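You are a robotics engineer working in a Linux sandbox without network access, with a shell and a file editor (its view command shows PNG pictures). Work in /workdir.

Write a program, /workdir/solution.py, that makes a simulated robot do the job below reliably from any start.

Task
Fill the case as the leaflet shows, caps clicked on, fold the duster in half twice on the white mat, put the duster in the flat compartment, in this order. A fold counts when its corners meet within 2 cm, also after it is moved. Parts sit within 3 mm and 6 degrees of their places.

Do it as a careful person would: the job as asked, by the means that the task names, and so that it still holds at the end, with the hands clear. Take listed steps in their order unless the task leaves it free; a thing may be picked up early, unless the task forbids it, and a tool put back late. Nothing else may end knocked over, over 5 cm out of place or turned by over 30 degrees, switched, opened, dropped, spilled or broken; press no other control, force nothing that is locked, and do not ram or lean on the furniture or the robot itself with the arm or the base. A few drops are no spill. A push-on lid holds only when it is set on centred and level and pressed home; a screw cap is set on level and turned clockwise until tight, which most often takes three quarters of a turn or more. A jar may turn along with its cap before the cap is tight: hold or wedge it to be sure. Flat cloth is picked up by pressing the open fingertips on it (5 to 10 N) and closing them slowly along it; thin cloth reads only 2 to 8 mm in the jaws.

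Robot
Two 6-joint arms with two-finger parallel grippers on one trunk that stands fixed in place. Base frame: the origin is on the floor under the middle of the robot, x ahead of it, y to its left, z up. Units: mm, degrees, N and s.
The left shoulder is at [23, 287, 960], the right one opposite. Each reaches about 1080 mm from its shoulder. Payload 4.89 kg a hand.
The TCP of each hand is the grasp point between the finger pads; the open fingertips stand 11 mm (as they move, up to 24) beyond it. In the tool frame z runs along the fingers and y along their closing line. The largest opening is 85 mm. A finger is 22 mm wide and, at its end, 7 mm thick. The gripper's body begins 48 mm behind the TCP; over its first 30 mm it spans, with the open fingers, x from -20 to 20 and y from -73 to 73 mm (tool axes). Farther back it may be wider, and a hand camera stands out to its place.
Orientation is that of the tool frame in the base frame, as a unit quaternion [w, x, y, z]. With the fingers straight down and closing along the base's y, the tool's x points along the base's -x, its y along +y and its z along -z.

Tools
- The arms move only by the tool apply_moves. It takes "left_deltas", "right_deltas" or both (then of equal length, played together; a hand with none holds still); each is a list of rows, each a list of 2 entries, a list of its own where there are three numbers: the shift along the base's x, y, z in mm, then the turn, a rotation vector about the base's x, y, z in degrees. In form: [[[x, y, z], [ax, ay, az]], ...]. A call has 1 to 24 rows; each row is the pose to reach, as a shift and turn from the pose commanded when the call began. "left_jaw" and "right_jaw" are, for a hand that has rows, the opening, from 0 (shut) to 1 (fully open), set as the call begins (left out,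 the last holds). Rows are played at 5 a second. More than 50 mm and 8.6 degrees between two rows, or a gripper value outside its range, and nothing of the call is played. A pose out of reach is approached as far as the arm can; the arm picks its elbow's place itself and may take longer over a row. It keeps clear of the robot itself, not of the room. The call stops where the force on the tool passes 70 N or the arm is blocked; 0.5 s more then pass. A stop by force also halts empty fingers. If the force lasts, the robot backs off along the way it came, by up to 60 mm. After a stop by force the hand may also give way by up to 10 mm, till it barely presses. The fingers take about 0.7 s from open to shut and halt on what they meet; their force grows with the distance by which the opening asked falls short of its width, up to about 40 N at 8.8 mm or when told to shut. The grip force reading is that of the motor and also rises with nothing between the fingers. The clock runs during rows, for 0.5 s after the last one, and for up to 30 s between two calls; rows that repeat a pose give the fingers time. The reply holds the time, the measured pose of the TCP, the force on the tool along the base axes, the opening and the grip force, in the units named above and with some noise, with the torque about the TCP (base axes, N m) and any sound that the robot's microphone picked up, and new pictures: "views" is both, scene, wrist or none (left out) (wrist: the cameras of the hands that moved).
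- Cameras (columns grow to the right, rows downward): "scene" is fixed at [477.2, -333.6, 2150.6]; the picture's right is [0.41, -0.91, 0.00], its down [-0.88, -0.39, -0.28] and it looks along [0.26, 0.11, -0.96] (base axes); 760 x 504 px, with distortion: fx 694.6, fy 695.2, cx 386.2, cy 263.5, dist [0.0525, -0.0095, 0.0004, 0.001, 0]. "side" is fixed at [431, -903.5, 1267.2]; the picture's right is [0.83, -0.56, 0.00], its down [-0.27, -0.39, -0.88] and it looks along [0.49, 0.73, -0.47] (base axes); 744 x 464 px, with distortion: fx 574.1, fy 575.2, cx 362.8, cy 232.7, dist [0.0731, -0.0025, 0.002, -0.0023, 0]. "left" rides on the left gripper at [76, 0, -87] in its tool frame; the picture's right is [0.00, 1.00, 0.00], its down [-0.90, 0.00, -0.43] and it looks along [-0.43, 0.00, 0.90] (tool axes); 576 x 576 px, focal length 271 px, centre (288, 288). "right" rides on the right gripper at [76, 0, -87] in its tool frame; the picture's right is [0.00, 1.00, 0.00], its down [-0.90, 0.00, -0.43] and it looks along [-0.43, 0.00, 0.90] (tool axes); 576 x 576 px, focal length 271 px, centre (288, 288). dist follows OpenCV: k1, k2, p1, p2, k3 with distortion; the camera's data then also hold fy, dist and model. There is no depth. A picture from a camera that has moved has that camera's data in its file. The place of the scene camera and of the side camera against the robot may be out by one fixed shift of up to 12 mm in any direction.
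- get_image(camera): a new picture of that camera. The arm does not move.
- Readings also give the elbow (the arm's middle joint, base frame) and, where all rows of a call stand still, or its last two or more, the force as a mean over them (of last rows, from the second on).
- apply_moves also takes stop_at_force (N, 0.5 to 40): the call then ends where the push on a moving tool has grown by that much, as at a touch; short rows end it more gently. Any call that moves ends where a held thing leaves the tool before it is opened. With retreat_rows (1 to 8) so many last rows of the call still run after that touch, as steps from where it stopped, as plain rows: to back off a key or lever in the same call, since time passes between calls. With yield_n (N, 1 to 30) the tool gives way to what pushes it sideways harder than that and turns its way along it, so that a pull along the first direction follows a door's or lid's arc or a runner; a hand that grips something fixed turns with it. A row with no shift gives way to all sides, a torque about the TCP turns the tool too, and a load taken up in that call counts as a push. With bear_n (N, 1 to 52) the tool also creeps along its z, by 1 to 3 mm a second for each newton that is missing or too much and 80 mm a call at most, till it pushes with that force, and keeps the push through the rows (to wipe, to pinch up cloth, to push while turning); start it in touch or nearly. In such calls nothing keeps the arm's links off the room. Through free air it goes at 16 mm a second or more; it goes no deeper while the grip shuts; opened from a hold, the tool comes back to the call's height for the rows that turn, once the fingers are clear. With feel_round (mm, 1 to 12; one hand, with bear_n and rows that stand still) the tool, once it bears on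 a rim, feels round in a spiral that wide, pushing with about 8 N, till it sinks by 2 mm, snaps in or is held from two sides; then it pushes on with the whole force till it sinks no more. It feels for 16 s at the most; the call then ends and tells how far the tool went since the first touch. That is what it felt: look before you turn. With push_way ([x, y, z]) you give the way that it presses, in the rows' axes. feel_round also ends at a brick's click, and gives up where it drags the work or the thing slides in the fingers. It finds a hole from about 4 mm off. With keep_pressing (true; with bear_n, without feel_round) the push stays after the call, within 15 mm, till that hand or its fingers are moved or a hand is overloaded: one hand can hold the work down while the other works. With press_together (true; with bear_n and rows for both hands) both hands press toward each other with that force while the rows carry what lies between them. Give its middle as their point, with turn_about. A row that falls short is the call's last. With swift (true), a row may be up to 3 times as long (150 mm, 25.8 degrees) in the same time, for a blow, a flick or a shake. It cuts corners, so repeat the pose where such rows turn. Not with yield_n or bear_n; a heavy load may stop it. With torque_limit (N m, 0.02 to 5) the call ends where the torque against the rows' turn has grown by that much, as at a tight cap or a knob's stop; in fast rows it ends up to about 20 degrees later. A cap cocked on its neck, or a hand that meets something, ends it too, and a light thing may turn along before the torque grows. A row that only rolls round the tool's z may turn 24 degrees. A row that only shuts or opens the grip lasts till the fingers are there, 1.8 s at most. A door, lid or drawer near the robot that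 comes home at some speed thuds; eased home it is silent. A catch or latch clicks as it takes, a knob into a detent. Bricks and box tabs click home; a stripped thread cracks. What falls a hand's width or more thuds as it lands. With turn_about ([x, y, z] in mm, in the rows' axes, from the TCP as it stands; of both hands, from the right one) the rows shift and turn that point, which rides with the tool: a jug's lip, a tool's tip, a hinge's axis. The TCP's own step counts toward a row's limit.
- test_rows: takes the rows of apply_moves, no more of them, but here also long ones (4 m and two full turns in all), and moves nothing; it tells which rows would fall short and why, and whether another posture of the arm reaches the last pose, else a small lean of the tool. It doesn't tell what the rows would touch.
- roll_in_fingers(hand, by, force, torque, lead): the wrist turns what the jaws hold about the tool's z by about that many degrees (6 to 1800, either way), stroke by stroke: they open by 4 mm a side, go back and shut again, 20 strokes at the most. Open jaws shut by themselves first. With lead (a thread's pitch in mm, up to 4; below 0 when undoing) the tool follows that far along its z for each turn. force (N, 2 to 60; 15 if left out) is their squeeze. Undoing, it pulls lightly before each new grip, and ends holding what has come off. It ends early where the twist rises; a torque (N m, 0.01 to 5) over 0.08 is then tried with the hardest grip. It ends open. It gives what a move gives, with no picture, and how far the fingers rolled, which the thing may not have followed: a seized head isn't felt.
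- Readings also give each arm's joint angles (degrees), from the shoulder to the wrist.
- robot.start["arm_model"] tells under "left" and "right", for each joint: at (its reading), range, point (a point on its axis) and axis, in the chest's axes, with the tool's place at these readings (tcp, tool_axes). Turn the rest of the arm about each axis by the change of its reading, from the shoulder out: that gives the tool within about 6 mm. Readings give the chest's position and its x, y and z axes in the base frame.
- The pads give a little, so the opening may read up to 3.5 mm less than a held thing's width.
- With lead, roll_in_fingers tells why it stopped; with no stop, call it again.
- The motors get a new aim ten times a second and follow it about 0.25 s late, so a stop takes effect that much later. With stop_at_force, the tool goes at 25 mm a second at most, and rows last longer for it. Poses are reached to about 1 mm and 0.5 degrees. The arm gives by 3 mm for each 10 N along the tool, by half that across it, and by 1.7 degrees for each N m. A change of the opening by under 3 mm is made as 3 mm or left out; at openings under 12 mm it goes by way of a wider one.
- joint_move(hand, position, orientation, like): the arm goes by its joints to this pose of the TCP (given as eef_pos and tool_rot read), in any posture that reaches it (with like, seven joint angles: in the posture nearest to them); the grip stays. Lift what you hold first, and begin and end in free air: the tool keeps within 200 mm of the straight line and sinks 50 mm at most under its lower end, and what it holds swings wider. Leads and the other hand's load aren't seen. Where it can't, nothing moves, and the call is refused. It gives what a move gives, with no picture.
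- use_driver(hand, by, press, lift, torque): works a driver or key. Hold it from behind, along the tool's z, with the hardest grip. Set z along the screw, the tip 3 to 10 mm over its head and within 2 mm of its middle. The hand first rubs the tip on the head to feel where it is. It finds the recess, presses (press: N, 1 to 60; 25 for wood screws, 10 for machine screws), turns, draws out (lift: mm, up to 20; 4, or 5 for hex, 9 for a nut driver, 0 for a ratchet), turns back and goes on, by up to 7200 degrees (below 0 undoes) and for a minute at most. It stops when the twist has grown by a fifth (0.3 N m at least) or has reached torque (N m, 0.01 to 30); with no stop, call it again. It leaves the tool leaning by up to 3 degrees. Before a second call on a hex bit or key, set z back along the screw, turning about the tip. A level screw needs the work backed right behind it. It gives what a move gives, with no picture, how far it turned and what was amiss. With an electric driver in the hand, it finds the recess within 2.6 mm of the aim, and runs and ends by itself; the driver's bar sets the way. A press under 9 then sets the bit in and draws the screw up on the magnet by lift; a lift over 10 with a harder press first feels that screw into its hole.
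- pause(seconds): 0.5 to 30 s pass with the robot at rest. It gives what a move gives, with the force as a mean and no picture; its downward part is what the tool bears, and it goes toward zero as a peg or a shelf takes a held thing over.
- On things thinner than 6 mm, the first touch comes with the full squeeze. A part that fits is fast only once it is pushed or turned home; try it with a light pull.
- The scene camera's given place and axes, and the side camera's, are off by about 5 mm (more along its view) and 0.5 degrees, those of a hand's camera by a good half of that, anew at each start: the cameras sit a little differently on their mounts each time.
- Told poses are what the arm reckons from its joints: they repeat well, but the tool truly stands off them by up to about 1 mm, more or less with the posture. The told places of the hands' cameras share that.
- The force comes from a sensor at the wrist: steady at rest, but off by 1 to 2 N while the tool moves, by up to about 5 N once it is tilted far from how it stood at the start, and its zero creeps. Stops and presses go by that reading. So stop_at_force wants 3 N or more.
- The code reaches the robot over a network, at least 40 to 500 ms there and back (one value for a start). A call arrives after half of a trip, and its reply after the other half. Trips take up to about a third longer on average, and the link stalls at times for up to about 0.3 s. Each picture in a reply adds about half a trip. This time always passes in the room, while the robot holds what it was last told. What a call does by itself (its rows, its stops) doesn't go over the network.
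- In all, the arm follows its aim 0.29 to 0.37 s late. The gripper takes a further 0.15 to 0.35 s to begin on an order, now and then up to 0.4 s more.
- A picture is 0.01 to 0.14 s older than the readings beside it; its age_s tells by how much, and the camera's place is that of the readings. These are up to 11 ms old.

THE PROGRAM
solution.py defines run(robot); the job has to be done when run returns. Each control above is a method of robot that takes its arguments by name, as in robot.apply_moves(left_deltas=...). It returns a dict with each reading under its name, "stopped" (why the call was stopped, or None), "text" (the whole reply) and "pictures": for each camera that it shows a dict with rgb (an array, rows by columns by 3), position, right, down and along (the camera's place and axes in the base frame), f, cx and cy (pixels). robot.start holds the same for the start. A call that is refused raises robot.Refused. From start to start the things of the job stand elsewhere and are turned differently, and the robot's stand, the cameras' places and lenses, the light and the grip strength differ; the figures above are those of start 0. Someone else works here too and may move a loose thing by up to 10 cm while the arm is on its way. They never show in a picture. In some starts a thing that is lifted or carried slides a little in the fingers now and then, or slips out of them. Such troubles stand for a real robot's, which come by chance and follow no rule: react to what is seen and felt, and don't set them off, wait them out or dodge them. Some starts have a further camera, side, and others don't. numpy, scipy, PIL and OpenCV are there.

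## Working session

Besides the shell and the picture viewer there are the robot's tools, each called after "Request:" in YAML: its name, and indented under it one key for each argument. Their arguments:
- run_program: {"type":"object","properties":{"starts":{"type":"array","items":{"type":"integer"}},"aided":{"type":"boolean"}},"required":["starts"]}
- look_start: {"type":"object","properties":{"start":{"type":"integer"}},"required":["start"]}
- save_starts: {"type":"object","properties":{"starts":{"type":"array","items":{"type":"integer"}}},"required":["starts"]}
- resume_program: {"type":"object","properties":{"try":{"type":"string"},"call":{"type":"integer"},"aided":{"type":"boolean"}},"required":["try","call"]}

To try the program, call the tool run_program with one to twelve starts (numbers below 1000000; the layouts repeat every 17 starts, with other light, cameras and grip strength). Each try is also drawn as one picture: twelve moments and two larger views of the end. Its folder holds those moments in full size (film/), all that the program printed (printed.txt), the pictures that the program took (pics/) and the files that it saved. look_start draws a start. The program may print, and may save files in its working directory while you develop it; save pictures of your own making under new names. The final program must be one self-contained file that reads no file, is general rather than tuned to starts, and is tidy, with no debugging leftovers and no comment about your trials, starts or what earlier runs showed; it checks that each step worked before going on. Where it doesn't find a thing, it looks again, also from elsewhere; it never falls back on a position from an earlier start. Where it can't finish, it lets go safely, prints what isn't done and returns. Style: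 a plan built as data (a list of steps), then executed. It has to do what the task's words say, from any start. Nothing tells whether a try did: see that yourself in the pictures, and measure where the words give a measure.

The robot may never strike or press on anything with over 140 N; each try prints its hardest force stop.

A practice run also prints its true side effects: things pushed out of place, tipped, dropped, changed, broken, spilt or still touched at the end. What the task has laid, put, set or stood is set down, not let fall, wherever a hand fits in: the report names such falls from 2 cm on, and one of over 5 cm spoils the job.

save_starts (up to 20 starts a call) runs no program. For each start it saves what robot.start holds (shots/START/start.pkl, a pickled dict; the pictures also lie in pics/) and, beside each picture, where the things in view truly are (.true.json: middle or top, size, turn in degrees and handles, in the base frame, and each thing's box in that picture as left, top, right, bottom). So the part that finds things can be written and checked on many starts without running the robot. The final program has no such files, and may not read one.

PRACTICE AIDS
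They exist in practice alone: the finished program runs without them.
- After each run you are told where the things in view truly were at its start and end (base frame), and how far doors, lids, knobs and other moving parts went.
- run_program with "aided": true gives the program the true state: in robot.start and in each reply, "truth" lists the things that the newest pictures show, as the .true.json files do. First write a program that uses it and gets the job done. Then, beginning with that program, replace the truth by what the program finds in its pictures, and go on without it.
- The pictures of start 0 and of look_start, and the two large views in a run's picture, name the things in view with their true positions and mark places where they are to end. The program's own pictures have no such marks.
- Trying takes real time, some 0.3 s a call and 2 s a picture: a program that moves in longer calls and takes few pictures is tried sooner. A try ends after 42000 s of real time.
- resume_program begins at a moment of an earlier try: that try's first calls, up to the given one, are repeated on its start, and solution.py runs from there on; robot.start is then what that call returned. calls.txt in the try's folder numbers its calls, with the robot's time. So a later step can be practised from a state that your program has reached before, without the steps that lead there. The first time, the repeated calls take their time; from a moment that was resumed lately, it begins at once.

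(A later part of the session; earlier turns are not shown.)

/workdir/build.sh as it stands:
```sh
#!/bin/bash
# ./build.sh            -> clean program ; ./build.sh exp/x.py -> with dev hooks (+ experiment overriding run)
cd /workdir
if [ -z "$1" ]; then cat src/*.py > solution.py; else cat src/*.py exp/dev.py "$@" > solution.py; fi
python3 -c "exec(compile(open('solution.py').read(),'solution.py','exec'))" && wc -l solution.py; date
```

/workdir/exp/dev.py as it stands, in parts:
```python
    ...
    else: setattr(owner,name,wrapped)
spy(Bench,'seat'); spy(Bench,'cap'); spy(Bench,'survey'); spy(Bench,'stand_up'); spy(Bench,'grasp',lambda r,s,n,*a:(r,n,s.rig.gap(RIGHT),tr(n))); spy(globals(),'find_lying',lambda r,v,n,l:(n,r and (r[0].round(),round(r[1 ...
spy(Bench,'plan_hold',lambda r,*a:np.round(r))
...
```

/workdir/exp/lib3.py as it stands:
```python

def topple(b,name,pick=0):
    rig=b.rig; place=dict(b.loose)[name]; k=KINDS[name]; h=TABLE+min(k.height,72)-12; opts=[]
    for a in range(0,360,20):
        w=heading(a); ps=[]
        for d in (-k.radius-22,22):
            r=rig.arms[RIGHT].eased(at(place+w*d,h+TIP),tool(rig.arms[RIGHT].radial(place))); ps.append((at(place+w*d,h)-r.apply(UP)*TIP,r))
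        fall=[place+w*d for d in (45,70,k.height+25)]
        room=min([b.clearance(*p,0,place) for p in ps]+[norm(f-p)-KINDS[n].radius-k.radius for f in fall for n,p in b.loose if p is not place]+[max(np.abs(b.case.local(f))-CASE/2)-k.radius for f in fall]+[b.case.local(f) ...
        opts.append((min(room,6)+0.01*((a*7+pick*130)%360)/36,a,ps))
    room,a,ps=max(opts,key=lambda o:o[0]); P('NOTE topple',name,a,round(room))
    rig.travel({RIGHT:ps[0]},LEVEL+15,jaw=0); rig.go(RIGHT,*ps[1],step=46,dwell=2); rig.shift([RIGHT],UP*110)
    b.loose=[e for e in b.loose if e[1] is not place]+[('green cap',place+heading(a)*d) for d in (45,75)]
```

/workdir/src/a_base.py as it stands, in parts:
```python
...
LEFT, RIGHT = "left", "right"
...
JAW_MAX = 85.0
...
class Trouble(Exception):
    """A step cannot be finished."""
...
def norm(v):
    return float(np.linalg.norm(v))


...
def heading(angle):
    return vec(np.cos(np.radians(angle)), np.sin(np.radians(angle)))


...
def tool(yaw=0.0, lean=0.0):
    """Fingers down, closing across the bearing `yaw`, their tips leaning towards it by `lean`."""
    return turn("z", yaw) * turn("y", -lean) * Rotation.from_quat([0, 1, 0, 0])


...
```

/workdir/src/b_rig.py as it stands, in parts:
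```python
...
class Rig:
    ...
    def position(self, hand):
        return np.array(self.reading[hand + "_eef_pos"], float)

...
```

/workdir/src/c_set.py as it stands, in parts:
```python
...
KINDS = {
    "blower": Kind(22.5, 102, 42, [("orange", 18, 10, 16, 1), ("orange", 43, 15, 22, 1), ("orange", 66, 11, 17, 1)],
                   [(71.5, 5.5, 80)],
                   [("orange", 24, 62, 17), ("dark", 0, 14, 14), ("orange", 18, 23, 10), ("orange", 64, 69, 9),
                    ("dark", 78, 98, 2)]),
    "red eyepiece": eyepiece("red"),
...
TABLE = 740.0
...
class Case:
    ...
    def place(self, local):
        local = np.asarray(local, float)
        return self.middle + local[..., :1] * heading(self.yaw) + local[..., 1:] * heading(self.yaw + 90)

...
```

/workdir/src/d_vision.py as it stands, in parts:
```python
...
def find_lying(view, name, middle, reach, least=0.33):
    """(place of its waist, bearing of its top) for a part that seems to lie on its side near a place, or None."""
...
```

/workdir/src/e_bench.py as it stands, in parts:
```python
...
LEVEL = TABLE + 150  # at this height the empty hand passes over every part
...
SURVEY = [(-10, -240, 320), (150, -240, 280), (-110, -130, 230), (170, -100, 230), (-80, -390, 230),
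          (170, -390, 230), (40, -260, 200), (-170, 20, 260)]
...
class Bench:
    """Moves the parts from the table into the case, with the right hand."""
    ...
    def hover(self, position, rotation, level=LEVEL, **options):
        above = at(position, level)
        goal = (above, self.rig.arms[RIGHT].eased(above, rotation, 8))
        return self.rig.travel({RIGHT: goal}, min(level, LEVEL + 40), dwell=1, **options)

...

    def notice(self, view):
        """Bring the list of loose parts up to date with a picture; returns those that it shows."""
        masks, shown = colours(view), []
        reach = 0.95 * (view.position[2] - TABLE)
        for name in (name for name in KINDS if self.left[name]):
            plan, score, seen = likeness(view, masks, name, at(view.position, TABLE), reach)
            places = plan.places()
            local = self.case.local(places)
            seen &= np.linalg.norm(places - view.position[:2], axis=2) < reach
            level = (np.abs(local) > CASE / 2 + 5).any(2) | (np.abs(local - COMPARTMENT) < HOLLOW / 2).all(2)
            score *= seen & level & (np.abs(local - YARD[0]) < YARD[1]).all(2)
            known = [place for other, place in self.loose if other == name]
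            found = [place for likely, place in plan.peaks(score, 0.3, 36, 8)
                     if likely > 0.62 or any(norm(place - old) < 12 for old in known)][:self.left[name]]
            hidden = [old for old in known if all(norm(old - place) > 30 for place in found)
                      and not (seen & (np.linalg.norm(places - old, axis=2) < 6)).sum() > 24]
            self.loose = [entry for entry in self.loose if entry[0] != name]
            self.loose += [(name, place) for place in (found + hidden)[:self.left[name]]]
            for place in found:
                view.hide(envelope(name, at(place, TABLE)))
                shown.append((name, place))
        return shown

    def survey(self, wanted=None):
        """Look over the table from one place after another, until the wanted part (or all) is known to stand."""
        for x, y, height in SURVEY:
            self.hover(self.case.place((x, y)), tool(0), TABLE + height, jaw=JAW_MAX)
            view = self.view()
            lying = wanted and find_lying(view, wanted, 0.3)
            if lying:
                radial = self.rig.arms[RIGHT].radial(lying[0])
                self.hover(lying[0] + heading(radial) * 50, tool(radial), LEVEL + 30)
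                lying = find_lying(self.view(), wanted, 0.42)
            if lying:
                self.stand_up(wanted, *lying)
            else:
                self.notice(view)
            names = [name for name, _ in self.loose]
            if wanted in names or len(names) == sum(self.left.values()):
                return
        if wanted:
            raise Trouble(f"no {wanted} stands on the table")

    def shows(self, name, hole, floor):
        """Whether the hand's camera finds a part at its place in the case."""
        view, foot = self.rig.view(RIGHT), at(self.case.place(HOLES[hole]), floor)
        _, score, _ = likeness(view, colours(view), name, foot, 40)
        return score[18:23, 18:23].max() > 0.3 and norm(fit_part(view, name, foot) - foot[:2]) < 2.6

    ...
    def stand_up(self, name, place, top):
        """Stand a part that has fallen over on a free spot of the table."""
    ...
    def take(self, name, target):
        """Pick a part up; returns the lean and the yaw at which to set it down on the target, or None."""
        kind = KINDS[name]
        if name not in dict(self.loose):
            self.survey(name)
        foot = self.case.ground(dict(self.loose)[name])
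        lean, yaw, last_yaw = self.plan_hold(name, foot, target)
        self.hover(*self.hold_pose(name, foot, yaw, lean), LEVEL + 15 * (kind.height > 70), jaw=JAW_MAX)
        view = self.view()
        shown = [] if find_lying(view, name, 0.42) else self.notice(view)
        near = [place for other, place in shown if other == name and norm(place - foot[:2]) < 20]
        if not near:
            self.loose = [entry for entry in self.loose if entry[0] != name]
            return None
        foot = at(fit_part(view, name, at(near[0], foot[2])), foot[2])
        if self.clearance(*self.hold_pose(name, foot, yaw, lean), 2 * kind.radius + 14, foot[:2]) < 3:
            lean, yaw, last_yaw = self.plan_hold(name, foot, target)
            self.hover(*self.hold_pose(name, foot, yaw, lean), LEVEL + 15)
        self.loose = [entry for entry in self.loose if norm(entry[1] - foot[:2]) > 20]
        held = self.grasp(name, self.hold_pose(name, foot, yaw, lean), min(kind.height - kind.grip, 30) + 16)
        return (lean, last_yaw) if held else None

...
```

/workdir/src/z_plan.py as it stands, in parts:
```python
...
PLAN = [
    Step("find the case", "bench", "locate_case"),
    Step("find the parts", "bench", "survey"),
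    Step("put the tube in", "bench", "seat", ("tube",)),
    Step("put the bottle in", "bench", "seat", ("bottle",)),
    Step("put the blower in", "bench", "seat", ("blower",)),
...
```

View /workdir/tmp/m.png

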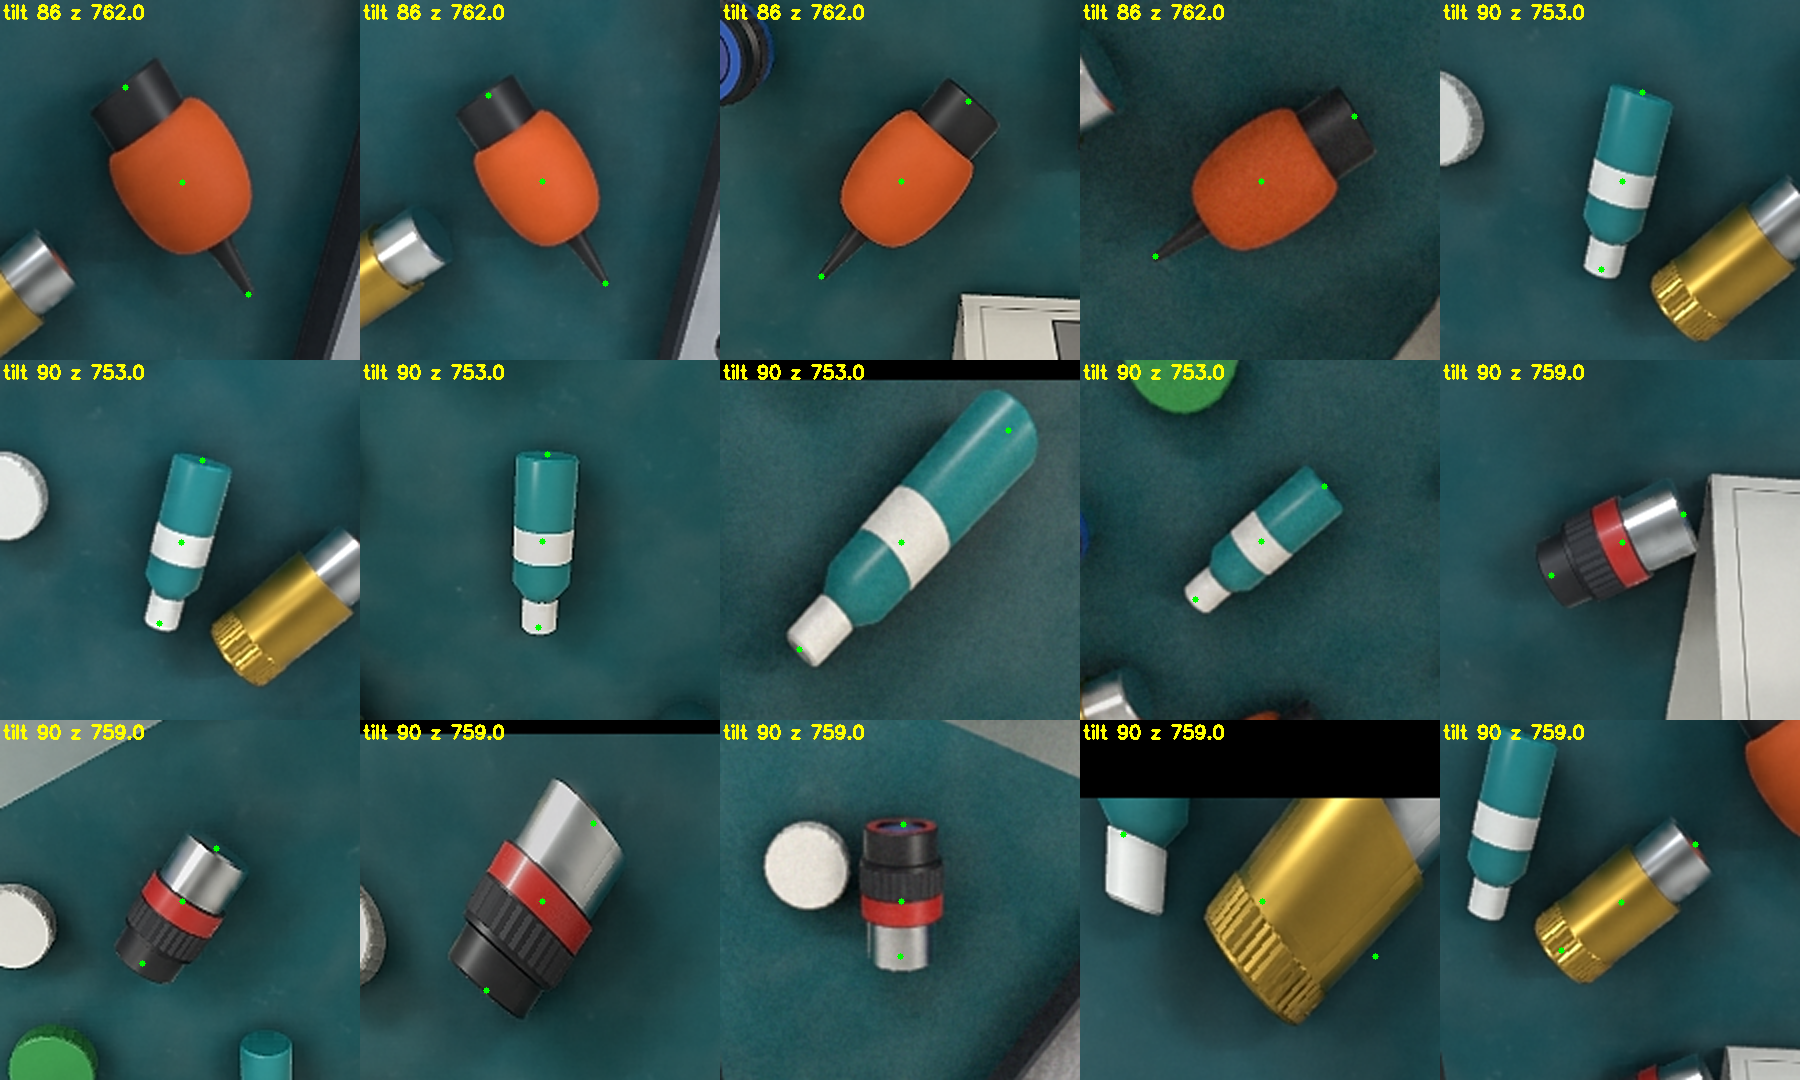

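```bash
cd /workdir && python3 - <<'EOF'
p='src/e_bench.py'; s=open(p).read()
a=s.index('    def survey'); b=s.index('    def shows')
s=s[:a]+'''    def fallen(self, name, view):
        """(place, bearing) of a part that lies on its side. A standing one may look so, but not from above."""
        seeming = KINDS[name].bands and find_lying(view, name, view.position, view.position[2] - TABLE)
        if not seeming:
            return None
        radial = self.rig.arms[RIGHT].radial(seeming[0])
        self.hover(seeming[0] + heading(radial) * 60, tool(radial), LEVEL + 30)
        return find_lying(self.view(), name, seeming[0], 35)

    def survey(self, wanted=None):
        """Look over the table from one place after another, until the wanted part (or all) is known to stand."""
        for x, y, height in SURVEY:
            self.hover(self.case.place((x, y)), tool(0), TABLE + height, jaw=JAW_MAX)
            view = self.view()
            lying = wanted and self.fallen(wanted, view)
            self.notice(view)
            if lying:
                self.forget(wanted)
                self.stand_up(wanted, *lying)
            names = [name for name, _ in self.loose]
            if wanted in names or len(names) == sum(self.left.values()):
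                return
        if wanted:
            raise Trouble(f"no {wanted} stands on the table")

'''+s[b:]
s=s.replace('''    def notice(self, view):''','''    def forget(self, name):
        self.loose = [entry for entry in self.loose if entry[0] != name]

    def notice(self, view):''')
s=s.replace('''            self.loose = [entry for entry in self.loose if entry[0] != name]
            self.loose += [(name, place) for place in (found''','''            self.forget(name)
            self.loose += [(name, place) for place in (found''')
s=s.replace('''        shown = [] if find_lying(view, name, 0.42) else self.notice(view)
        near = [place for other, place in shown if other == name and norm(place - foot[:2]) < 20]
        if not near:
            self.loose = [entry for entry in self.loose if entry[0] != name]
''','''        near = [place for other, place in self.notice(view) if other == name and norm(place - foot[:2]) < 20]
        if not near:
            self.forget(name)
''')
open(p,'w').write(s)
p='exp/dev.py'; s=open(p).read()
s=s.replace("lambda r,v,n,l:(n,r and","lambda r,v,n,*l:(n,r and")
open(p,'w').write(s)
EOF
cat > exp/x_right.py <<'EOF'

PLAN[:]=PLAN[:13]
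_seat=Bench.seat; TOP={}
def _st(b,name):
    if name not in TOP and name in dict(b.loose):
        TOP[name]=1; topple(b,name,len(TOP)); b.loose=[e for e in b.loose if e[0]!='green cap']; b.survey.__call__ if 0 else None
    return _seat(b,name)
Bench.seat=_st
EOF
cat exp/x_none.py; ./build.sh exp/lib3.py exp/x_right.py; cat tmp/sum.py
```

```text
1997 solution.py
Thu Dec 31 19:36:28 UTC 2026
import sys,re,glob,os,subprocess
fs=[]
for r in sys.argv[1:]:
  for d in sorted(glob.glob('/workdir/runs/%s*'%r)):
    print('==',d.split('/')[-1]); out=''; big=False
    for l in open(d+'/log.txt'):
        l=l.rstrip()
        if l.startswith('OUTLINE'):
            w=l.split(); big=float(w[3])>0.85 or folded if 'folded' in dir() else float(w[3])>0.85; out+=' [%s %.2f]'%(w[1],float(w[3]))
        elif 'QUAD' in l and big: out+=re.sub(r', ',',',l.replace('  QUAD sides','').replace('TRUE d ',''))
        elif l.startswith('====='):
            n=l.split()[1]
            if n in('spread','lay_triangle','halve','quarter','stow'): out+='\n'+n; folded=n in('halve','quarter','stow')
            elif n!='drape': out+=' '+n
        elif '>> scoop' in l:
            m=re.search(r"\((\w+), '(\w)\w+', ([\d.]+)",l); out+=' %s%s%s'%(m[2].upper(),m[3],'' if m[1]=='True' else '!')
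        elif l.startswith('DANGLE') or '>> catch' in l or '>> pluck' in l: out+=('\n  ' if l[0]=='D' else '\n' if 'pluck' in l else ' ')+re.sub(r' +',' ',l.replace('DANGLE','').replace('>>','').replace('.0','').replace('. ',' ').replace('.]',']'))
        elif '>> take_' in l: out+=' '+l.split('>> ')[1]
        elif '>> pinch' in l: out+=' '+re.sub(r"[(']True, '|'\)|rise |lean ",'',l.split('pinch')[1]).strip()
        elif '>> shortfall' in l: out+=' short'+l.split()[-1]
        elif '>> misfit' in l and big: out+=' mis'+l.split()[-1]
        elif 'TROUB' in l or l.startswith('NOTE'): out+='\n'+l
        elif l.startswith('#') and ('STOP' in l and not re.search(r'hand\): force$',l) or 'would' in l or 'short' in l or 'leant' in l or 'reach' in l): out+=' <<%s %s>>'%(l.split()[0],re.split(r' z\d+ | g[\d./]+ (?=[a-zA-Z]{3})',l)[-1][:70])
    print(out); folded=False
    fs+=sorted(glob.glob(d+'/o*.png'))[-int(os.environ.get('N',99)):]
if os.environ.get('N')!='0': subprocess.run(['python3','/workdir/tmp/mont.py','/workdir/tmp/m.png',os.environ.get('C','7'),os.environ.get('S','0.4')]+fs)
```

```bash
cd /workdir && cat > exp/x_right.py <<'EOF'

PLAN[:]=PLAN[:8]
_seat=Bench.seat; TOP={}
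def _st(b,name):
    if name not in TOP and name in dict(b.loose) and name!='yellow eyepiece':
        TOP[name]=1; keep=[e for e in b.loose if e[0]=='green cap']; topple(b,name,len(TOP)); b.forget('green cap'); b.loose+=keep
    return _seat(b,name)
Bench.seat=_st
EOF
./build.sh exp/lib3.py exp/x_right.py
```

```text
1997 solution.py
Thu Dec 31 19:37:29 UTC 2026
```

Request:
run_program:
  starts: [3,8,10]
  aided: true

```text
start 3: the program ran to its end; ended at 543 s after 259 calls; force stops 0; side effects: none; picture: runs/067_start3/film.png
truly, at the start (base frame, mm): eyepiece case middle [439.0, -255.0, 752.0], turned -91.0 degrees; red eyepiece middle [278.0, -502.0, 771.0], turned 65.0 degrees; yellow eyepiece middle [303.0, -421.0, 771.0], turned 76.0 degrees; blue eyepiece middle [548.0, -505.0, 771.0], turned -3.0 degrees; brass extender tube middle [525.0, -675.0, 779.0], turned 109.0 degrees; lens fluid bottle middle [374.0, -527.0, 780.0], turned -168.0 degrees; orange dust blower middle [556.0, -400.0, 791.0], turned 8.0 degrees; white eye cap middle [278.0, -614.0, 747.0], turned 65.0 degrees; white eye cap middle [421.0, -416.0, 747.0], turned -45.0 degrees; white eye cap middle [537.0, -598.0, 747.0], turned 60.0 degrees; green tube cap middle [354.0, -639.0, 747.0], turned -96.0 degrees; teal bottle cap middle [486.0, -424.0, 747.0], turned -134.0 degrees; duster middle [394.0, 60.0, 760.0], its own corners [[372.0, 137.0, 743.0], [425.0, 61.0, 743.0], [471.0, -49.0, 747.0], [354.0, 43.0, 743.0]], 25% lying open; white mat top [440.0, 50.0, 742.0], turned -90.0 degrees; flat compartment top [374.0, -253.0, 745.0], turned -91.0 degrees; finned lamp block middle [410.0, -1010.0, 762.0], turned -90.0 degrees
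truly, at the end (base frame, mm): eyepiece case middle [438.0, -256.0, 752.0], turned -91.0 degrees; red eyepiece middle [499.0, -195.0, 776.0], turned 16.0 degrees; yellow eyepiece middle [498.0, -257.0, 776.0], turned 114.0 degrees; blue eyepiece middle [496.0, -319.0, 776.0], turned 145.0 degrees; brass extender tube middle [561.0, -321.0, 784.0], turned 75.0 degrees; lens fluid bottle middle [563.0, -259.0, 785.0], turned -110.0 degrees; orange dust blower middle [564.0, -197.0, 796.0], turned -83.0 degrees; white eye cap middle [276.0, -615.0, 747.0], turned 65.0 degrees; white eye cap middle [421.0, -416.0, 747.0], turned -45.0 degrees; white eye cap middle [537.0, -598.0, 747.0], turned 60.0 degrees; green tube cap middle [354.0, -639.0, 747.0], turned -96.0 degrees; teal bottle cap middle [486.0, -424.0, 747.0], turned -134.0 degrees; duster middle [394.0, 60.0, 760.0], its own corners [[372.0, 137.0, 743.0], [425.0, 61.0, 743.0], [471.0, -49.0, 747.0], [354.0, 43.0, 743.0]], 25% lying open; white mat top [440.0, 50.0, 742.0], turned -90.0 degrees; flat compartment top [372.0, -254.0, 745.0], turned -91.0 degrees
Done.

start 8: the program ran to its end; ended at 408 s after 238 calls; force stops 0; side effects: none; picture: runs/067_start8/film.png
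truly, at the start (base frame, mm): eyepiece case middle [778.0, -8.0, 752.0], turned -98.0 degrees; red eyepiece middle [693.0, -170.0, 771.0], turned 148.0 degrees; yellow eyepiece middle [942.0, -425.0, 771.0], turned 131.0 degrees; blue eyepiece middle [887.0, -346.0, 771.0], turned 104.0 degrees; brass extender tube middle [955.0, -285.0, 779.0], turned 138.0 degrees; lens fluid bottle middle [837.0, -223.0, 780.0], turned 67.0 degrees; orange dust blower middle [934.0, -205.0, 791.0], turned 51.0 degrees; white eye cap middle [659.0, -235.0, 747.0], turned -163.0 degrees; white eye cap middle [731.0, -316.0, 747.0], turned 76.0 degrees; white eye cap middle [808.0, -393.0, 747.0], turned -76.0 degrees; green tube cap middle [806.0, -300.0, 747.0], turned -114.0 degrees; teal bottle cap middle [830.0, -163.0, 747.0], turned -12.0 degrees; duster middle [790.0, 306.0, 758.0], its own corners [[768.0, 382.0, 743.0], [790.0, 315.0, 742.0], [845.0, 188.0, 743.0], [824.0, 320.0, 747.0]], 19% lying open; white mat top [790.0, 300.0, 742.0], turned -90.0 degrees; flat compartment top [712.0, 1.0, 745.0], turned -98.0 degrees
truly, at the end (base frame, mm): eyepiece case middle [778.0, -8.0, 752.0], turned -98.0 degrees; red eyepiece middle [693.0, -170.0, 771.0], turned 148.0 degrees; yellow eyepiece middle [942.0, -425.0, 771.0], turned 131.0 degrees; blue eyepiece middle [887.0, -346.0, 771.0], turned 104.0 degrees; brass extender tube middle [1012.0, -292.0, 759.0], turned 83.0 degrees; lens fluid bottle middle [837.0, -223.0, 780.0], turned 67.0 degrees; orange dust blower middle [934.0, -205.0, 791.0], turned 51.0 degrees; white eye cap middle [659.0, -235.0, 747.0], turned -163.0 degrees; white eye cap middle [731.0, -316.0, 747.0], turned 76.0 degrees; white eye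 cap middle [808.0, -393.0, 747.0], turned -76.0 degrees; green tube cap middle [806.0, -300.0, 747.0], turned -114.0 degrees; teal bottle cap middle [830.0, -163.0, 747.0], turned -12.0 degrees; duster middle [790.0, 306.0, 758.0], its own corners [[768.0, 382.0, 743.0], [790.0, 315.0, 742.0], [845.0, 188.0, 743.0], [824.0, 320.0, 747.0]], 19% lying open; white mat top [790.0, 300.0, 742.0], turned -90.0 degrees; flat compartment top [712.0, 1.0, 745.0], turned -98.0 degrees
Could not put the tube in: no tube stands on the table.
Could not put the tube in: no tube stands on the table.
Could not put the tube in: no tube stands on the table.
Could not put the tube in: no tube stands on the table.
Could not put the tube in: no tube stands on the table.
Could not put the tube in: no tube stands on the table.
Could not put the tube in: no tube stands on the table.
Could not put the tube in: no tube stands on the table.
Could not put the tube in: no tube stands on the table.
Could not put the tube in: no tube stands on the table.
Not done: put the tube in; put the bottle in; put the blower in; put the blue eyepiece in; put the yellow eyepiece in; put the red eyepiece in

start 10: the program ran to its end; ended at 487 s after 249 calls; force stops 0; side effects: none; picture: runs/067_start10/film.png
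truly, at the start (base frame, mm): eyepiece case middle [785.0, -162.0, 752.0], turned -90.0 degrees; red eyepiece middle [930.0, -386.0, 771.0], turned 65.0 degrees; yellow eyepiece middle [661.0, -308.0, 771.0], turned -5.0 degrees; blue eyepiece middle [703.0, -570.0, 771.0], turned 89.0 degrees; brass extender tube middle [857.0, -371.0, 779.0], turned -101.0 degrees; lens fluid bottle middle [814.0, -453.0, 780.0], turned -164.0 degrees; orange dust blower middle [783.0, -373.0, 791.0], turned 38.0 degrees; white eye cap middle [751.0, -495.0, 747.0], turned 127.0 degrees; white eye cap middle [836.0, -548.0, 747.0], turned -102.0 degrees; white eye cap middle [690.0, -380.0, 747.0], turned 172.0 degrees; green tube cap middle [630.0, -485.0, 747.0], turned 118.0 degrees; teal bottle cap middle [591.0, -547.0, 747.0], turned 75.0 degrees; duster middle [702.0, 163.0, 757.0], its own corners [[712.0, 248.0, 743.0], [718.0, 173.0, 742.0], [721.0, 38.0, 743.0], [657.0, 149.0, 754.0]], 20% lying open; white mat top [740.0, 150.0, 742.0], turned -90.0 degrees; flat compartment top [719.0, -161.0, 745.0], turned -90.0 degrees
truly, at the end (base frame, mm): eyepiece case middle [785.0, -162.0, 752.0], turned -90.0 degrees; red eyepiece middle [846.0, -101.0, 776.0], turned -44.0 degrees; yellow eyepiece middle [845.0, -162.0, 776.0], turned 27.0 degrees; blue eyepiece middle [845.0, -224.0, 776.0], turned 143.0 degrees; brass extender tube middle [910.0, -225.0, 784.0], turned 2.0 degrees; lens fluid bottle middle [910.0, -162.0, 785.0], turned 133.0 degrees; orange dust blower middle [911.0, -101.0, 796.0], turned 144.0 degrees; white eye cap middle [751.0, -495.0, 747.0], turned 127.0 degrees; white eye cap middle [809.0, -584.0, 747.0], turned -159.0 degrees; white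 eye cap middle [690.0, -380.0, 747.0], turned 172.0 degrees; green tube cap middle [630.0, -485.0, 747.0], turned 118.0 degrees; teal bottle cap middle [591.0, -547.0, 747.0], turned 75.0 degrees; duster middle [702.0, 163.0, 757.0], its own corners [[712.0, 248.0, 743.0], [718.0, 173.0, 742.0], [721.0, 38.0, 743.0], [657.0, 149.0, 754.0]], 20% lying open; white mat top [740.0, 150.0, 742.0], turned -90.0 degrees; flat compartment top [719.0, -161.0, 745.0], turned -90.0 degrees
Done.
```

```bash
cd /workdir; for s in 3 10; do echo == $s; grep -E "NOTE|=====|grasp|find_lying|STOP|short|thud|heard" runs/067_start$s/log.txt | cut -c1-190 | head -70; done; echo; grep -E "NOTE|=====|grasp|find_lying|STOP|short|thud" runs/067_start8/log.txt | cut -c1-200 | head -24
```

```text
== 3
===== survey []
NOTE topple tube 340 6
===== seat ['tube']
===== survey ['tube']
  >> find_lying ('tube', None, [([575.0, -704.0, 759.0], 90)])
  >> find_lying ('tube', (array([ 576., -705.]), 331), [([575.0, -704.0, 759.0], 90)])
  >> find_lying ('tube', (array([ 577., -705.]), 330), [([575.0, -704.0, 759.0], 90)])
===== stand_up ['tube', np.float64(330.0)]
#23 t=43 r=126 grasp/lower  r[ 576.5 -704.9  815.5] F[0 0 1] g53.2/0  
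#24 t=46 r=133 grasp/lower  r[ 576.9 -705.3  772.5] F[0 0 0] g53.2/0  
#25 t=47 r=138 stand_up/grasp  r[ 576.9 -705.3  772.8] F[0 0 0] g37.9/39  
  >> grasp (True, 'tube', 37.9, [([574.0, -705.0, 759.0], 90)])
#28 t=55 r=161 put_down/lower  r[ 371.9 -253.9  777.6] F[0 0 1] g37.9/39  STOP 1 (right hand): force
#32 t=63 r=181 grasp/lower  r[ 383.2 -252.8  814.3] F[1 0 1] g52.8/0  
#33 t=66 r=187 grasp/lower  r[ 383.2 -252.6  771.9] F[2 0 0] g52.8/0  
#34 t=68 r=192 stand_up/grasp  r[ 383.3 -252.6  772.1] F[2 0 0] g37.9/38  
  >> grasp (True, 'tube', 37.9, [([370.0, -255.0, 764.0], 90)])
#37 t=77 r=233 put_down/lower  r[ 457.1 -549.3  793.5] F[ 1 -1  0] g37.9/38  STOP 1 (right hand): force
#42 t=86 r=266 grasp/lower  r[ 455.9 -559.1  843.8] F[0 0 0] g53.2/0  
#43 t=89 r=273 grasp/lower  r[ 455.4 -558.9  806.5] F[1 0 0] g53.2/0  
#44 t=91 r=279 take/grasp  r[ 455.1 -559.3  806.5] F[1 0 0] g38.4/38  
  >> grasp (True, 'tube', 38.4, [([455.0, -560.0, 779.0], 1)])
#48 t=98 r=312 bring/lower  r[ 563.3 -320.1  811. ] F[1 1 0] g38.4/39  STOP 1 (right hand): force
NOTE topple bottle 320 6
===== seat ['bottle']
===== survey ['bottle']
  >> find_lying ('bottle', (array([ 414., -555.]), 325), [([417.0, -556.0, 753.0], 90)])
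  >> find_lying ('bottle', (array([ 414., -556.]), 326), [([417.0, -556.0, 753.0], 90)])
===== stand_up ['bottle', np.float64(326.2)]
#60 t=116 r=384 grasp/lower  r[ 413.5 -555.7  804. ] F[1 0 0] g39.6/0  
#61 t=119 r=392 grasp/lower  r[ 413.7 -555.1  766.6] F[1 0 0] g39.6/0  
#62 t=120 r=399 stand_up/grasp  r[ 413.7 -555.1  766.7] F[0 0 0] g25.6/39  
  >> grasp (True, 'bottle', 25.6, [([416.0, -557.0, 753.0], 90)])
#65 t=128 r=431 put_down/lower  r[ 373.1 -254.6  771.6] F[1 1 0] g25.2/39  STOP 1 (right hand): force
#69 t=135 r=458 grasp/lower  r[ 389.1 -251.4  806.4] F[1 0 1] g39.6/0  
#70 t=138 r=465 grasp/lower  r[ 389.2 -251.4  770.3] F[1 0 1] g39.6/0  
#71 t=139 r=472 stand_up/grasp  r[ 389.2 -251.3  770.3] F[1 1 1] g25.6/39  
  >> grasp (True, 'bottle', 25.6, [([376.0, -254.0, 758.0], 90)])
#74 t=148 r=513 put_down/lower  r[ 452.5 -545.5  795.6] F[ 1 -1 -1] g25.6/39  STOP 1 (right hand): force
#79 t=158 r=547 grasp/lower  r[ 456.9 -559.3  844.9] F[0 0 0] g40.0/0  
#80 t=160 r=555 grasp/lower  r[ 456.3 -559.   799.7] F[0 1 1] g40.0/0  
#81 t=162 r=562 take/grasp  r[ 456.4 -558.9  799.7] F[0 1 1] g25.9/38  
  >> grasp (True, 'bottle', 25.9, [([457.0, -560.0, 780.0], 1)])
#85 t=170 r=600 bring/lower  r[ 563.5 -259.   817.3] F[1 1 1] g25.6/39  STOP 1 (right hand): force
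#90 t=193 r=726 bring/lower  r[ 561.8 -258.7  816.8] F[0 1 1] g25.6/38  STOP 1 (right hand): force
#91 t=200 r=760 seat/bring  r[ 560.9 -255.6  817.2] F[0 0 2] g25.6/39  the right tool went since the first touch: [-1.2, 3.1, 0.4] | STOP 1 (right hand): it sank and bears again, or is held 
#94 t=207 r=794 put_down/lower  r[ 457.4 -558.8  811.8] F[0 0 1] g25.6/39  STOP 1 (right hand): force
===== survey ['bottle']
  >> find_lying ('bottle', None, [([457.0, -559.0, 780.0], 0)])
#101 t=218 r=837 grasp/lower  r[ 456.1 -560.   844.7] F[0 0 0] g40.4/0  
#102 t=221 r=845 grasp/lower  r[ 456.  -560.   799.3] F[0 0 0] g40.4/0  
#103 t=223 r=851 take/grasp  r[ 456.1 -560.   799.2] F[0 0 0] g25.6/38  
  >> grasp (True, 'bottle', 25.6, [([456.0, -561.0, 780.0], 0)])
#107 t=231 r=890 bring/lower  r[ 562.  -258.4  804.1] F[0 2 1] g25.6/39  STOP 1 (right hand): force
NOTE topple blower 300 6
===== seat ['blower']
===== survey ['blower']
  >> find_lying ('blower', (array([ 588., -456.]), 304), [([592.0, -460.0, 762.0], 86)])
  >> find_lying ('blower', (array([ 588., -456.]), 305), [([592.0, -460.0, 762.0], 86)])
===== stand_up ['blower', np.float64(304.8)]
#119 t=251 r=959 grasp/lower  r[ 583.3 -452.1  818.7] F[ 0 -1  0] g59.2/0  
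#120 t=254 r=967 grasp/lower  r[ 583.7 -451.8  772.8] F[ 1  0 -1] g59.2/0  
#121 t=256 r=976 stand_up/grasp  r[ 583.4 -451.6  773.6] F[ 1 -1  1] g36.8/34  
  >> grasp (True, 'blower', 36.8, [([591.0, -461.0, 763.0], 85)])
#124 t=263 r=1007 put_down/lower  r[ 366.4 -250.3  776.6] F[1 0 0] g36.4/34  STOP 1 (right hand): force
#128 t=272 r=1035 grasp/lower  r[ 377.5 -261.5  820.4] F[1 2 1] g59.2/0  
#129 t=274 r=1044 grasp/lower  r[ 377.  -261.8  774.5] F[1 2 1] g59.2/0  
#130 t=277 r=1054 stand_up/grasp  r[ 377.5 -262.5  775. ] F[1 2 5] g36.4/38  
  >> grasp (True, 'blower', 36.4, [([374.0, -259.0, 768.0], 84)])
#132 t=282 r=1081 put_down/lower  r[ 448.1 -625.5  846.1] F[ 1  0 -1] g0.0/31  STOP 3 (right hand): the held thing left the tool
== 10
===== survey []
NOTE topple tube 280 6
===== seat ['tube']
===== survey ['tube']
  >> find_lying ('tube', (array([ 856., -431.]), 270), [([857.0, -428.0, 759.0], 90)])
  >> find_lying ('tube', (array([ 857., -430.]), 269), [([857.0, -428.0, 759.0], 90)])
===== stand_up ['tube', np.float64(268.8)]
#21 t=38 r=113 grasp/lower  r[ 853.8 -425.6  817. ] F[-1  0  1] g52.9/0  
#22 t=40 r=120 grasp/lower  r[ 853.4 -425.9  773.5] F[0 0 1] g52.9/0  
#23 t=42 r=125 stand_up/grasp  r[ 853.5 -425.8  773.8] F[-1  0  0] g38.5/40  
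  >> grasp (True, 'tube', 38.5, [([857.0, -428.0, 759.0], 90)])
#26 t=49 r=148 put_down/lower  r[ 714.2 -161.7  778.8] F[0 0 1] g38.5/40  STOP 1 (right hand): force
#30 t=57 r=167 grasp/lower  r[ 727.5 -168.7  815.2] F[ 2  2 -1] g53.3/0  
#31 t=59 r=173 grasp/lower  r[ 727.4 -168.8  771.8] F[ 2  2 -1] g53.3/0  
#32 t=62 r=180 stand_up/grasp  r[ 727.4 -168.7  772.1] F[3 2 0] g38.1/40  
  >> grasp (True, 'tube', 38.1, [([718.0, -161.0, 764.0], 90)])
#35 t=70 r=210 put_down/lower  r[ 851.2 -314.3  790.9] F[1 0 0] g38.1/40  STOP 1 (right hand): force
#40 t=78 r=239 grasp/lower  r[ 858.  -313.8  844.3] F[0 0 0] g52.9/0  
#41 t=80 r=247 grasp/lower  r[ 858.7 -312.8  805.7] F[0 0 0] g52.9/0  
#42 t=83 r=257 take/grasp  r[ 858.7 -313.   805.7] F[0 0 0] g38.1/40  
  >> grasp (True, 'tube', 38.1, [([859.0, -313.0, 779.0], 0)])
#43 t=84 r=264 aim/hover  r[ 876.  -282.8  924. ] F[0 0 0] g0.0/32  STOP 5 (right hand): the held thing left the tool
===== survey ['tube']
  >> find_lying ('tube', None, [([860.0, -313.0, 779.0], 0)])
#52 t=95 r=307 grasp/lower  r[ 858.4 -312.9  844. ] F[0 0 1] g52.9/0  
#53 t=97 r=314 grasp/lower  r[ 858.8 -313.4  806.2] F[0 0 0] g52.9/0  
#54 t=99 r=320 take/grasp  r[ 858.7 -313.2  806.3] F[0 0 0] g38.1/40  
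  >> grasp (True, 'tube', 38.1, [([860.0, -313.0, 779.0], 0)])
#58 t=106 r=353 bring/lower  r[ 909.2 -225.   811.1] F[0 1 1] g38.1/39  STOP 1 (right hand): force
NOTE topple bottle 320 6
===== seat ['bottle']
===== survey ['bottle']
  >> find_lying ('bottle', (array([ 868., -476.]), 309), [([871.0, -477.0, 753.0], 90)])
  >> find_lying ('bottle', (array([ 868., -475.]), 309), [([871.0, -477.0, 753.0], 90)])
===== stand_up ['bottle', np.float64(308.6)]
#70 t=124 r=425 grasp/lower  r[ 868.5 -474.8  804. ] F[0 1 0] g40.3/0  
#71 t=126 r=433 grasp/lower  r[ 868.6 -474.1  767.1] F[0 1 0] g40.3/0  
#72 t=128 r=440 stand_up/grasp  r[ 868.5 -474.1  767.1] F[0 1 1] g25.5/40  
  >> grasp (True, 'bottle', 25.5, [([871.0, -477.0, 753.0], 90)])
#75 t=135 r=470 put_down/lower  r[ 719.3 -161.8  771.8] F[1 1 1] g25.5/40  STOP 1 (right hand): force
#79 t=143 r=501 grasp/lower  r[ 731.8 -172.5  805.9] F[2 2 0] g40.3/0  
#80 t=145 r=509 grasp/lower  r[ 732.1 -172.1  769.9] F[ 2  2 -1] g40.3/0  
#81 t=147 r=515 stand_up/grasp  r[ 732.2 -172.2  770. ] F[2 2 0] g25.5/39  
  >> grasp (True, 'bottle', 25.5, [([722.0, -164.0, 758.0], 90)])
#84 t=155 r=559 put_down/lower  r[ 845.4 -460.9  793.1] F[ 0 -1  1] g25.5/40  STOP 1 (right hand): force
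#89 t=164 r=590 grasp/lower  r[ 856.9 -463.2  845.6] F[0 1 0] g40.3/0  
#90 t=166 r=599 grasp/lower  r[ 857.  -463.4  798.4] F[0 0 1] g40.3/0  
#91 t=168 r=605 take/grasp  r[ 856.9 -463.4  798.3] F[0 0 1] g25.5/40  
  >> grasp (True, 'bottle', 25.5, [([858.0, -463.0, 780.0], 1)])
#95 t=175 r=645 bring/lower  r[ 909.8 -162.9  803. ] F[0 0 0] g25.5/40  STOP 1 (right hand): force
NOTE topple blower 300 6
===== seat ['blower']
===== survey ['blower']
  >> find_lying ('blower', (array([ 793., -442.]), 306), [([797.0, -447.0, 762.0], 86)])
  >> find_lying ('blower', (array([ 792., -443.]), 309), [([797.0, -447.0, 762.0], 86)])
===== stand_up ['blower', np.float64(308.8)]
#107 t=194 r=716 grasp/lower  r[ 793.3 -442.1  821. ] F[0 0 0] g59.2/0  
#108 t=196 r=726 grasp/lower  r[ 794.1 -440.8  773.9] F[0 0 1] g59.2/0  
#109 t=199 r=735 stand_up/grasp  r[ 794.4 -440.7  775.3] F[0 0 3] g37.4/35  
  >> grasp (True, 'blower', 37.4, [([796.0, -448.0, 763.0], 85)])
#112 t=206 r=769 put_down/lower  r[ 720.  -159.5  779.2] F[0 0 1] g37.4/35  STOP 1 (right hand): force
#116 t=213 r=797 grasp/lower  r[ 726.1 -167.8  821. ] F[ 2  2 -1] g59.2/0  
#117 t=216 r=806 grasp/lower  r[ 726.3 -167.7  774.1] F[2 2 0] g59.2/0  
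#118 t=218 r=817 stand_up/grasp  r[ 726.8 -167.7  774.9] F[3 2 0] g35.9/39  
  >> grasp (True, 'blower', 35.9, [([722.0, -165.0, 768.0], 84)])
#121 t=226 r=858 put_down/lower  r[ 751.4 -314.1  797.4] F[0 0 0] g35.9/40  STOP 1 (right hand): force
#126 t=234 r=887 grasp/lower  r[ 756.9 -309.9  836.1] F[0 0 0] g59.2/0  
#127 t=237 r=895 grasp/lower  r[ 757.4 -311.2  790. ] F[0 0 0] g59.2/0  
#128 t=239 r=904 take/grasp  r[ 756.4 -311.2  791. ] F[-1  2  2] g36.3/36  
  >> grasp (True, 'blower', 36.3, [([763.0, -310.0, 791.0], 1)])

===== survey []
NOTE topple tube 340 6
===== seat ['tube']
===== survey ['tube']
  >> find_lying ('tube', (array([1013., -293.]), -9), [([1012.0, -292.0, 759.0], 90)])
  >> find_lying ('tube', None, [([1012.0, -292.0, 759.0], 90)])
  >> find_lying ('tube', (array([1013., -294.]), -7), [([1012.0, -292.0, 759.0], 90)])
  >> find_lying ('tube', None, [([1012.0, -292.0, 759.0], 90)])
  >> find_lying ('tube', None, [([1012.0, -292.0, 759.0], 90)])
  >> find_lying ('tube', (array([1014., -293.]), -6), [([1012.0, -292.0, 759.0], 90)])
  >> find_lying ('tube', None, [([1012.0, -292.0, 759.0], 90)])
  >> find_lying ('tube', None, [([1012.0, -292.0, 759.0], 90)])
  >> find_lying ('tube', None, [([1012.0, -292.0, 759.0], 90)])
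  >> find_lying ('tube', None, [([1012.0, -292.0, 759.0], 90)])
  >> find_lying ('tube', None, [([1012.0, -292.0, 759.0], 90)])
NOTE Could not put the tube in: no tube stands on the table.
===== seat ['tube']
===== survey ['tube']
  >> find_lying ('tube', (array([1012., -294.]), -7), [([1012.0, -292.0, 759.0], 90)])
  >> find_lying ('tube', None, [([1012.0, -292.0, 759.0], 90)])
  >> find_lying ('tube', (array([1013., -294.]), 354), [([1012.0, -292.0, 759.0], 90)])
  >> find_lying ('tube', None, [([1012.0, -292.0, 759.0], 90)])
  >> find_lying ('tube', None, [([1012.0, -292.0, 759.0], 90)])
  >> find_lying ('tube', (array([1014., -294.]), 354), [([1012.0, -292.0, 759.0], 90)])
```

```bash
cd /workdir && sed -n '/^#130 /,/^#150 /p' runs/067_start3/log.txt | cut -c1-220; grep -E "NOTE|=====|>> grasp|left the tool|thud|heard" runs/067_start3/log.txt | cut -c1-170 | tail -28; echo; grep -E "NOTE|=====|>> grasp|left the tool|thud|heard" runs/067_start10/log.txt | cut -c1-170 | tail -24; grep -n -B3 -m1 "find_lying ('tube', None" runs/067_start8/log.txt | cut -c1-150; ls runs/067_start8/pics | head -14
```

```text
#130 t=277 r=1054 stand_up/grasp  r[ 377.5 -262.5  775. ] F[1 2 5] g36.4/38  
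  >> grasp (True, 'blower', 36.4, [([374.0, -259.0, 768.0], 84)])
#131 t=281 r=1075 put_down/hover  r[ 448.7 -625.3  917.5] F[ 1  0 -1] g36.4/38  
#132 t=282 r=1081 put_down/lower  r[ 448.1 -625.5  846.1] F[ 1  0 -1] g0.0/31  STOP 3 (right hand): the held thing left the tool
  >> lower 61.3
#133 t=284 r=1086 put_down/let_go  r[ 448.2 -625.6  846. ] F[0 0 0] g53.5/0  
#134 t=286 r=1091 let_go/hover  r[ 447.7 -625.   904.9] F[ 1 -1 -1] g53.5/0  
  >> plan_hold [ 28. -28. -24.]
#135 t=288 r=1098 take/hover  r[ 449.7 -630.2  905.2] F[ 0 -1 -1] g85.2/0  
#136 t=288 r=1100 bring/take get_image  
  >> notice (1, 8, 9, '', 'redece[278, -504] yelece[302, -422] bluece[548, -506] grecap[354, -640] whicap[531, -598] whicap[420, -418] whicap[278, -614] teacap[486, -426]')
===== survey ['blower']
#137 t=291 r=1108 survey/hover  r[ 419.6 -495.6 1059.9] F[0 0 0] g85.2/0  
#138 t=291 r=1110 take/survey get_image  
  >> find_lying ('blower', (array([ 333., -585.]), 51), [([339.0, -579.0, 760.0], 91)])
#139 t=294 r=1117 fallen/hover  r[ 384.8 -616.5  920.3] F[0 0 0] g85.2/0  
#140 t=294 r=1119 survey/fallen get_image  
  >> find_lying ('blower', (array([ 334., -584.]), 51), [([339.0, -579.0, 760.0], 91)])
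  >> notice (9, 9, 9, '', 'blower[334, -582] redece[278, -504] yelece[302, -422] bluece[546, -506] grecap[354, -642] whicap[420, -418] whicap[536, -600] whicap[274, -616] teacap[484, -426]')
===== stand_up ['blower', np.float64(51.4)]
#141 t=298 r=1132 stand_up/hover  r[ 336.3 -579.6  904.6] F[ 0 -1  0] g85.2/0  
#142 t=300 r=1137 grasp/lower  r[ 336.  -579.6  819.7] F[0 0 0] g59.2/0  
#143 t=302 r=1144 grasp/lower  r[ 336.1 -580.   773.9] F[ 1 -1  0] g59.2/0  
  >> lower 0.5
#144 t=305 r=1154 stand_up/grasp  r[ 336.6 -580.   774.8] F[ 0 -1  3] g36.8/34  
  >> grasp (True, 'blower', 36.8, [([338.0, -579.0, 760.0], 91)])
#145 t=308 r=1168 put_down/hover  r[ 375.9 -252.4  902.5] F[ 1 -1  0] g36.4/34  
#146 t=310 r=1176 put_down/lower  r[ 375.4 -252.8  800. ] F[0 0 0] g36.4/34  
#147 t=312 r=1185 put_down/lower  r[ 375.5 -253.1  779.7] F[1 0 0] g36.8/34  STOP 1 (right hand): force
  >> lower 9.3
#148 t=313 r=1192 put_down/let_go  r[ 375.5 -253.1  779.8] F[1 0 0] g54.0/0  
#149 t=315 r=1198 let_go/hover  r[ 375.1 -253.   905. ] F[0 0 0] g54.0/0  
#150 t=317 r=1203 stand_up/hover  r[ 381.1 -253.2  905.6] F[1 0 0] g85.2/0  
===== seat ['blower']
===== survey ['blower']
===== stand_up ['blower', np.float64(304.8)]
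  >> grasp (True, 'blower', 36.8, [([591.0, -461.0, 763.0], 85)])
  >> grasp (True, 'blower', 36.4, [([374.0, -259.0, 768.0], 84)])
#132 t=282 r=1081 put_down/lower  r[ 448.1 -625.5  846.1] F[ 1  0 -1] g0.0/31  STOP 3 (right hand): the held thing left the tool
===== survey ['blower']
===== stand_up ['blower', np.float64(51.4)]
  >> grasp (True, 'blower', 36.8, [([338.0, -579.0, 760.0], 91)])
  >> grasp (True, 'blower', 36.0, [([377.0, -252.0, 765.0], 91)])
  >> grasp (True, 'blower', 37.2, [([452.0, -633.0, 791.0], 1)])
NOTE topple blue eyepiece 180 6
===== seat ['blue eyepiece']
===== survey ['blue eyepiece']
===== stand_up ['blue eyepiece', np.float64(178.79999999999998)]
  >> grasp (True, 'blue eyepiece', 36.8, [([502.0, -512.0, 758.0], 90)])
  >> grasp (True, 'blue eyepiece', 36.8, [([372.0, -258.0, 763.0], 90)])
  >> grasp (True, 'blue eyepiece', 36.8, [([556.0, -512.0, 771.0], 1)])
===== seat ['yellow eyepiece']
  >> grasp (True, 'yellow eyepiece', 36.4, [([303.0, -422.0, 771.0], 0)])
NOTE topple red eyepiece 60 6
===== seat ['red eyepiece']
===== survey ['red eyepiece']
===== stand_up ['red eyepiece', np.float64(67.6)]
  >> grasp (True, 'red eyepiece', 36.8, [([294.0, -462.0, 759.0], 90)])
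  >> grasp (True, 'red eyepiece', 36.4, [([372.0, -251.0, 763.0], 90)])
  >> grasp (True, 'red eyepiece', 36.8, [([556.0, -511.0, 771.0], 1)])
NOTE Done.

  >> grasp (True, 'blower', 35.9, [([722.0, -165.0, 768.0], 84)])
  >> grasp (True, 'blower', 36.3, [([763.0, -310.0, 791.0], 1)])
NOTE topple blue eyepiece 280 6
===== seat ['blue eyepiece']
===== survey ['blue eyepiece']
===== stand_up ['blue eyepiece', np.float64(279.8)]
  >> grasp (True, 'blue eyepiece', 35.9, [([711.0, -614.0, 758.0], 90)])
  >> grasp (True, 'blue eyepiece', 35.9, [([721.0, -163.0, 763.0], 90)])
#157 t=305 r=1178 put_down/hover  r[ 728.3 -177.3  903.5] F[1 1 0] g0.0/33  STOP 4 (right hand): the held thing left the tool
===== survey ['blue eyepiece']
===== stand_up ['blue eyepiece', np.float64(320.2)]
  >> grasp (True, 'blue eyepiece', 36.3, [([712.0, -156.0, 763.0], 90)])
  >> grasp (True, 'blue eyepiece', 35.9, [([721.0, -163.0, 763.0], 90)])
  >> grasp (True, 'blue eyepiece', 36.6, [([759.0, -312.0, 771.0], 0)])
===== seat ['yellow eyepiece']
  >> grasp (True, 'yellow eyepiece', 36.6, [([662.0, -309.0, 771.0], 0)])
NOTE topple red eyepiece 60 6
===== seat ['red eyepiece']
===== survey ['red eyepiece']
===== stand_up ['red eyepiece', np.float64(85.0)]
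  >> grasp (True, 'red eyepiece', 36.6, [([929.0, -342.0, 758.0], 90)])
  >> grasp (True, 'red eyepiece', 36.3, [([720.0, -164.0, 763.0], 90)])
  >> grasp (True, 'red eyepiece', 36.6, [([759.0, -312.0, 771.0], 0)])
NOTE Done.
27-  >> find_lying ('tube', (array([1013., -293.]), -9), [([1012.0, -292.0, 759.0], 90)])
28-#20 t=35 r=102 fallen/hover  r[1073.  -285.2  920.1] F[ 1  0 -2] g85.2/0  
29-#21 t=35 r=104 survey/fallen get_image  
30:  >> find_lying ('tube', None, [([1012.0, -292.0, 759.0], 90)])
000_left.json
000_left.png
000_right.json
000_right.png
000_scene.json
000_scene.png
000_side.json
000_side.png
002_scene.json
002_scene.png
004_right.json
004_right.png
007_right.json
007_right.png
```

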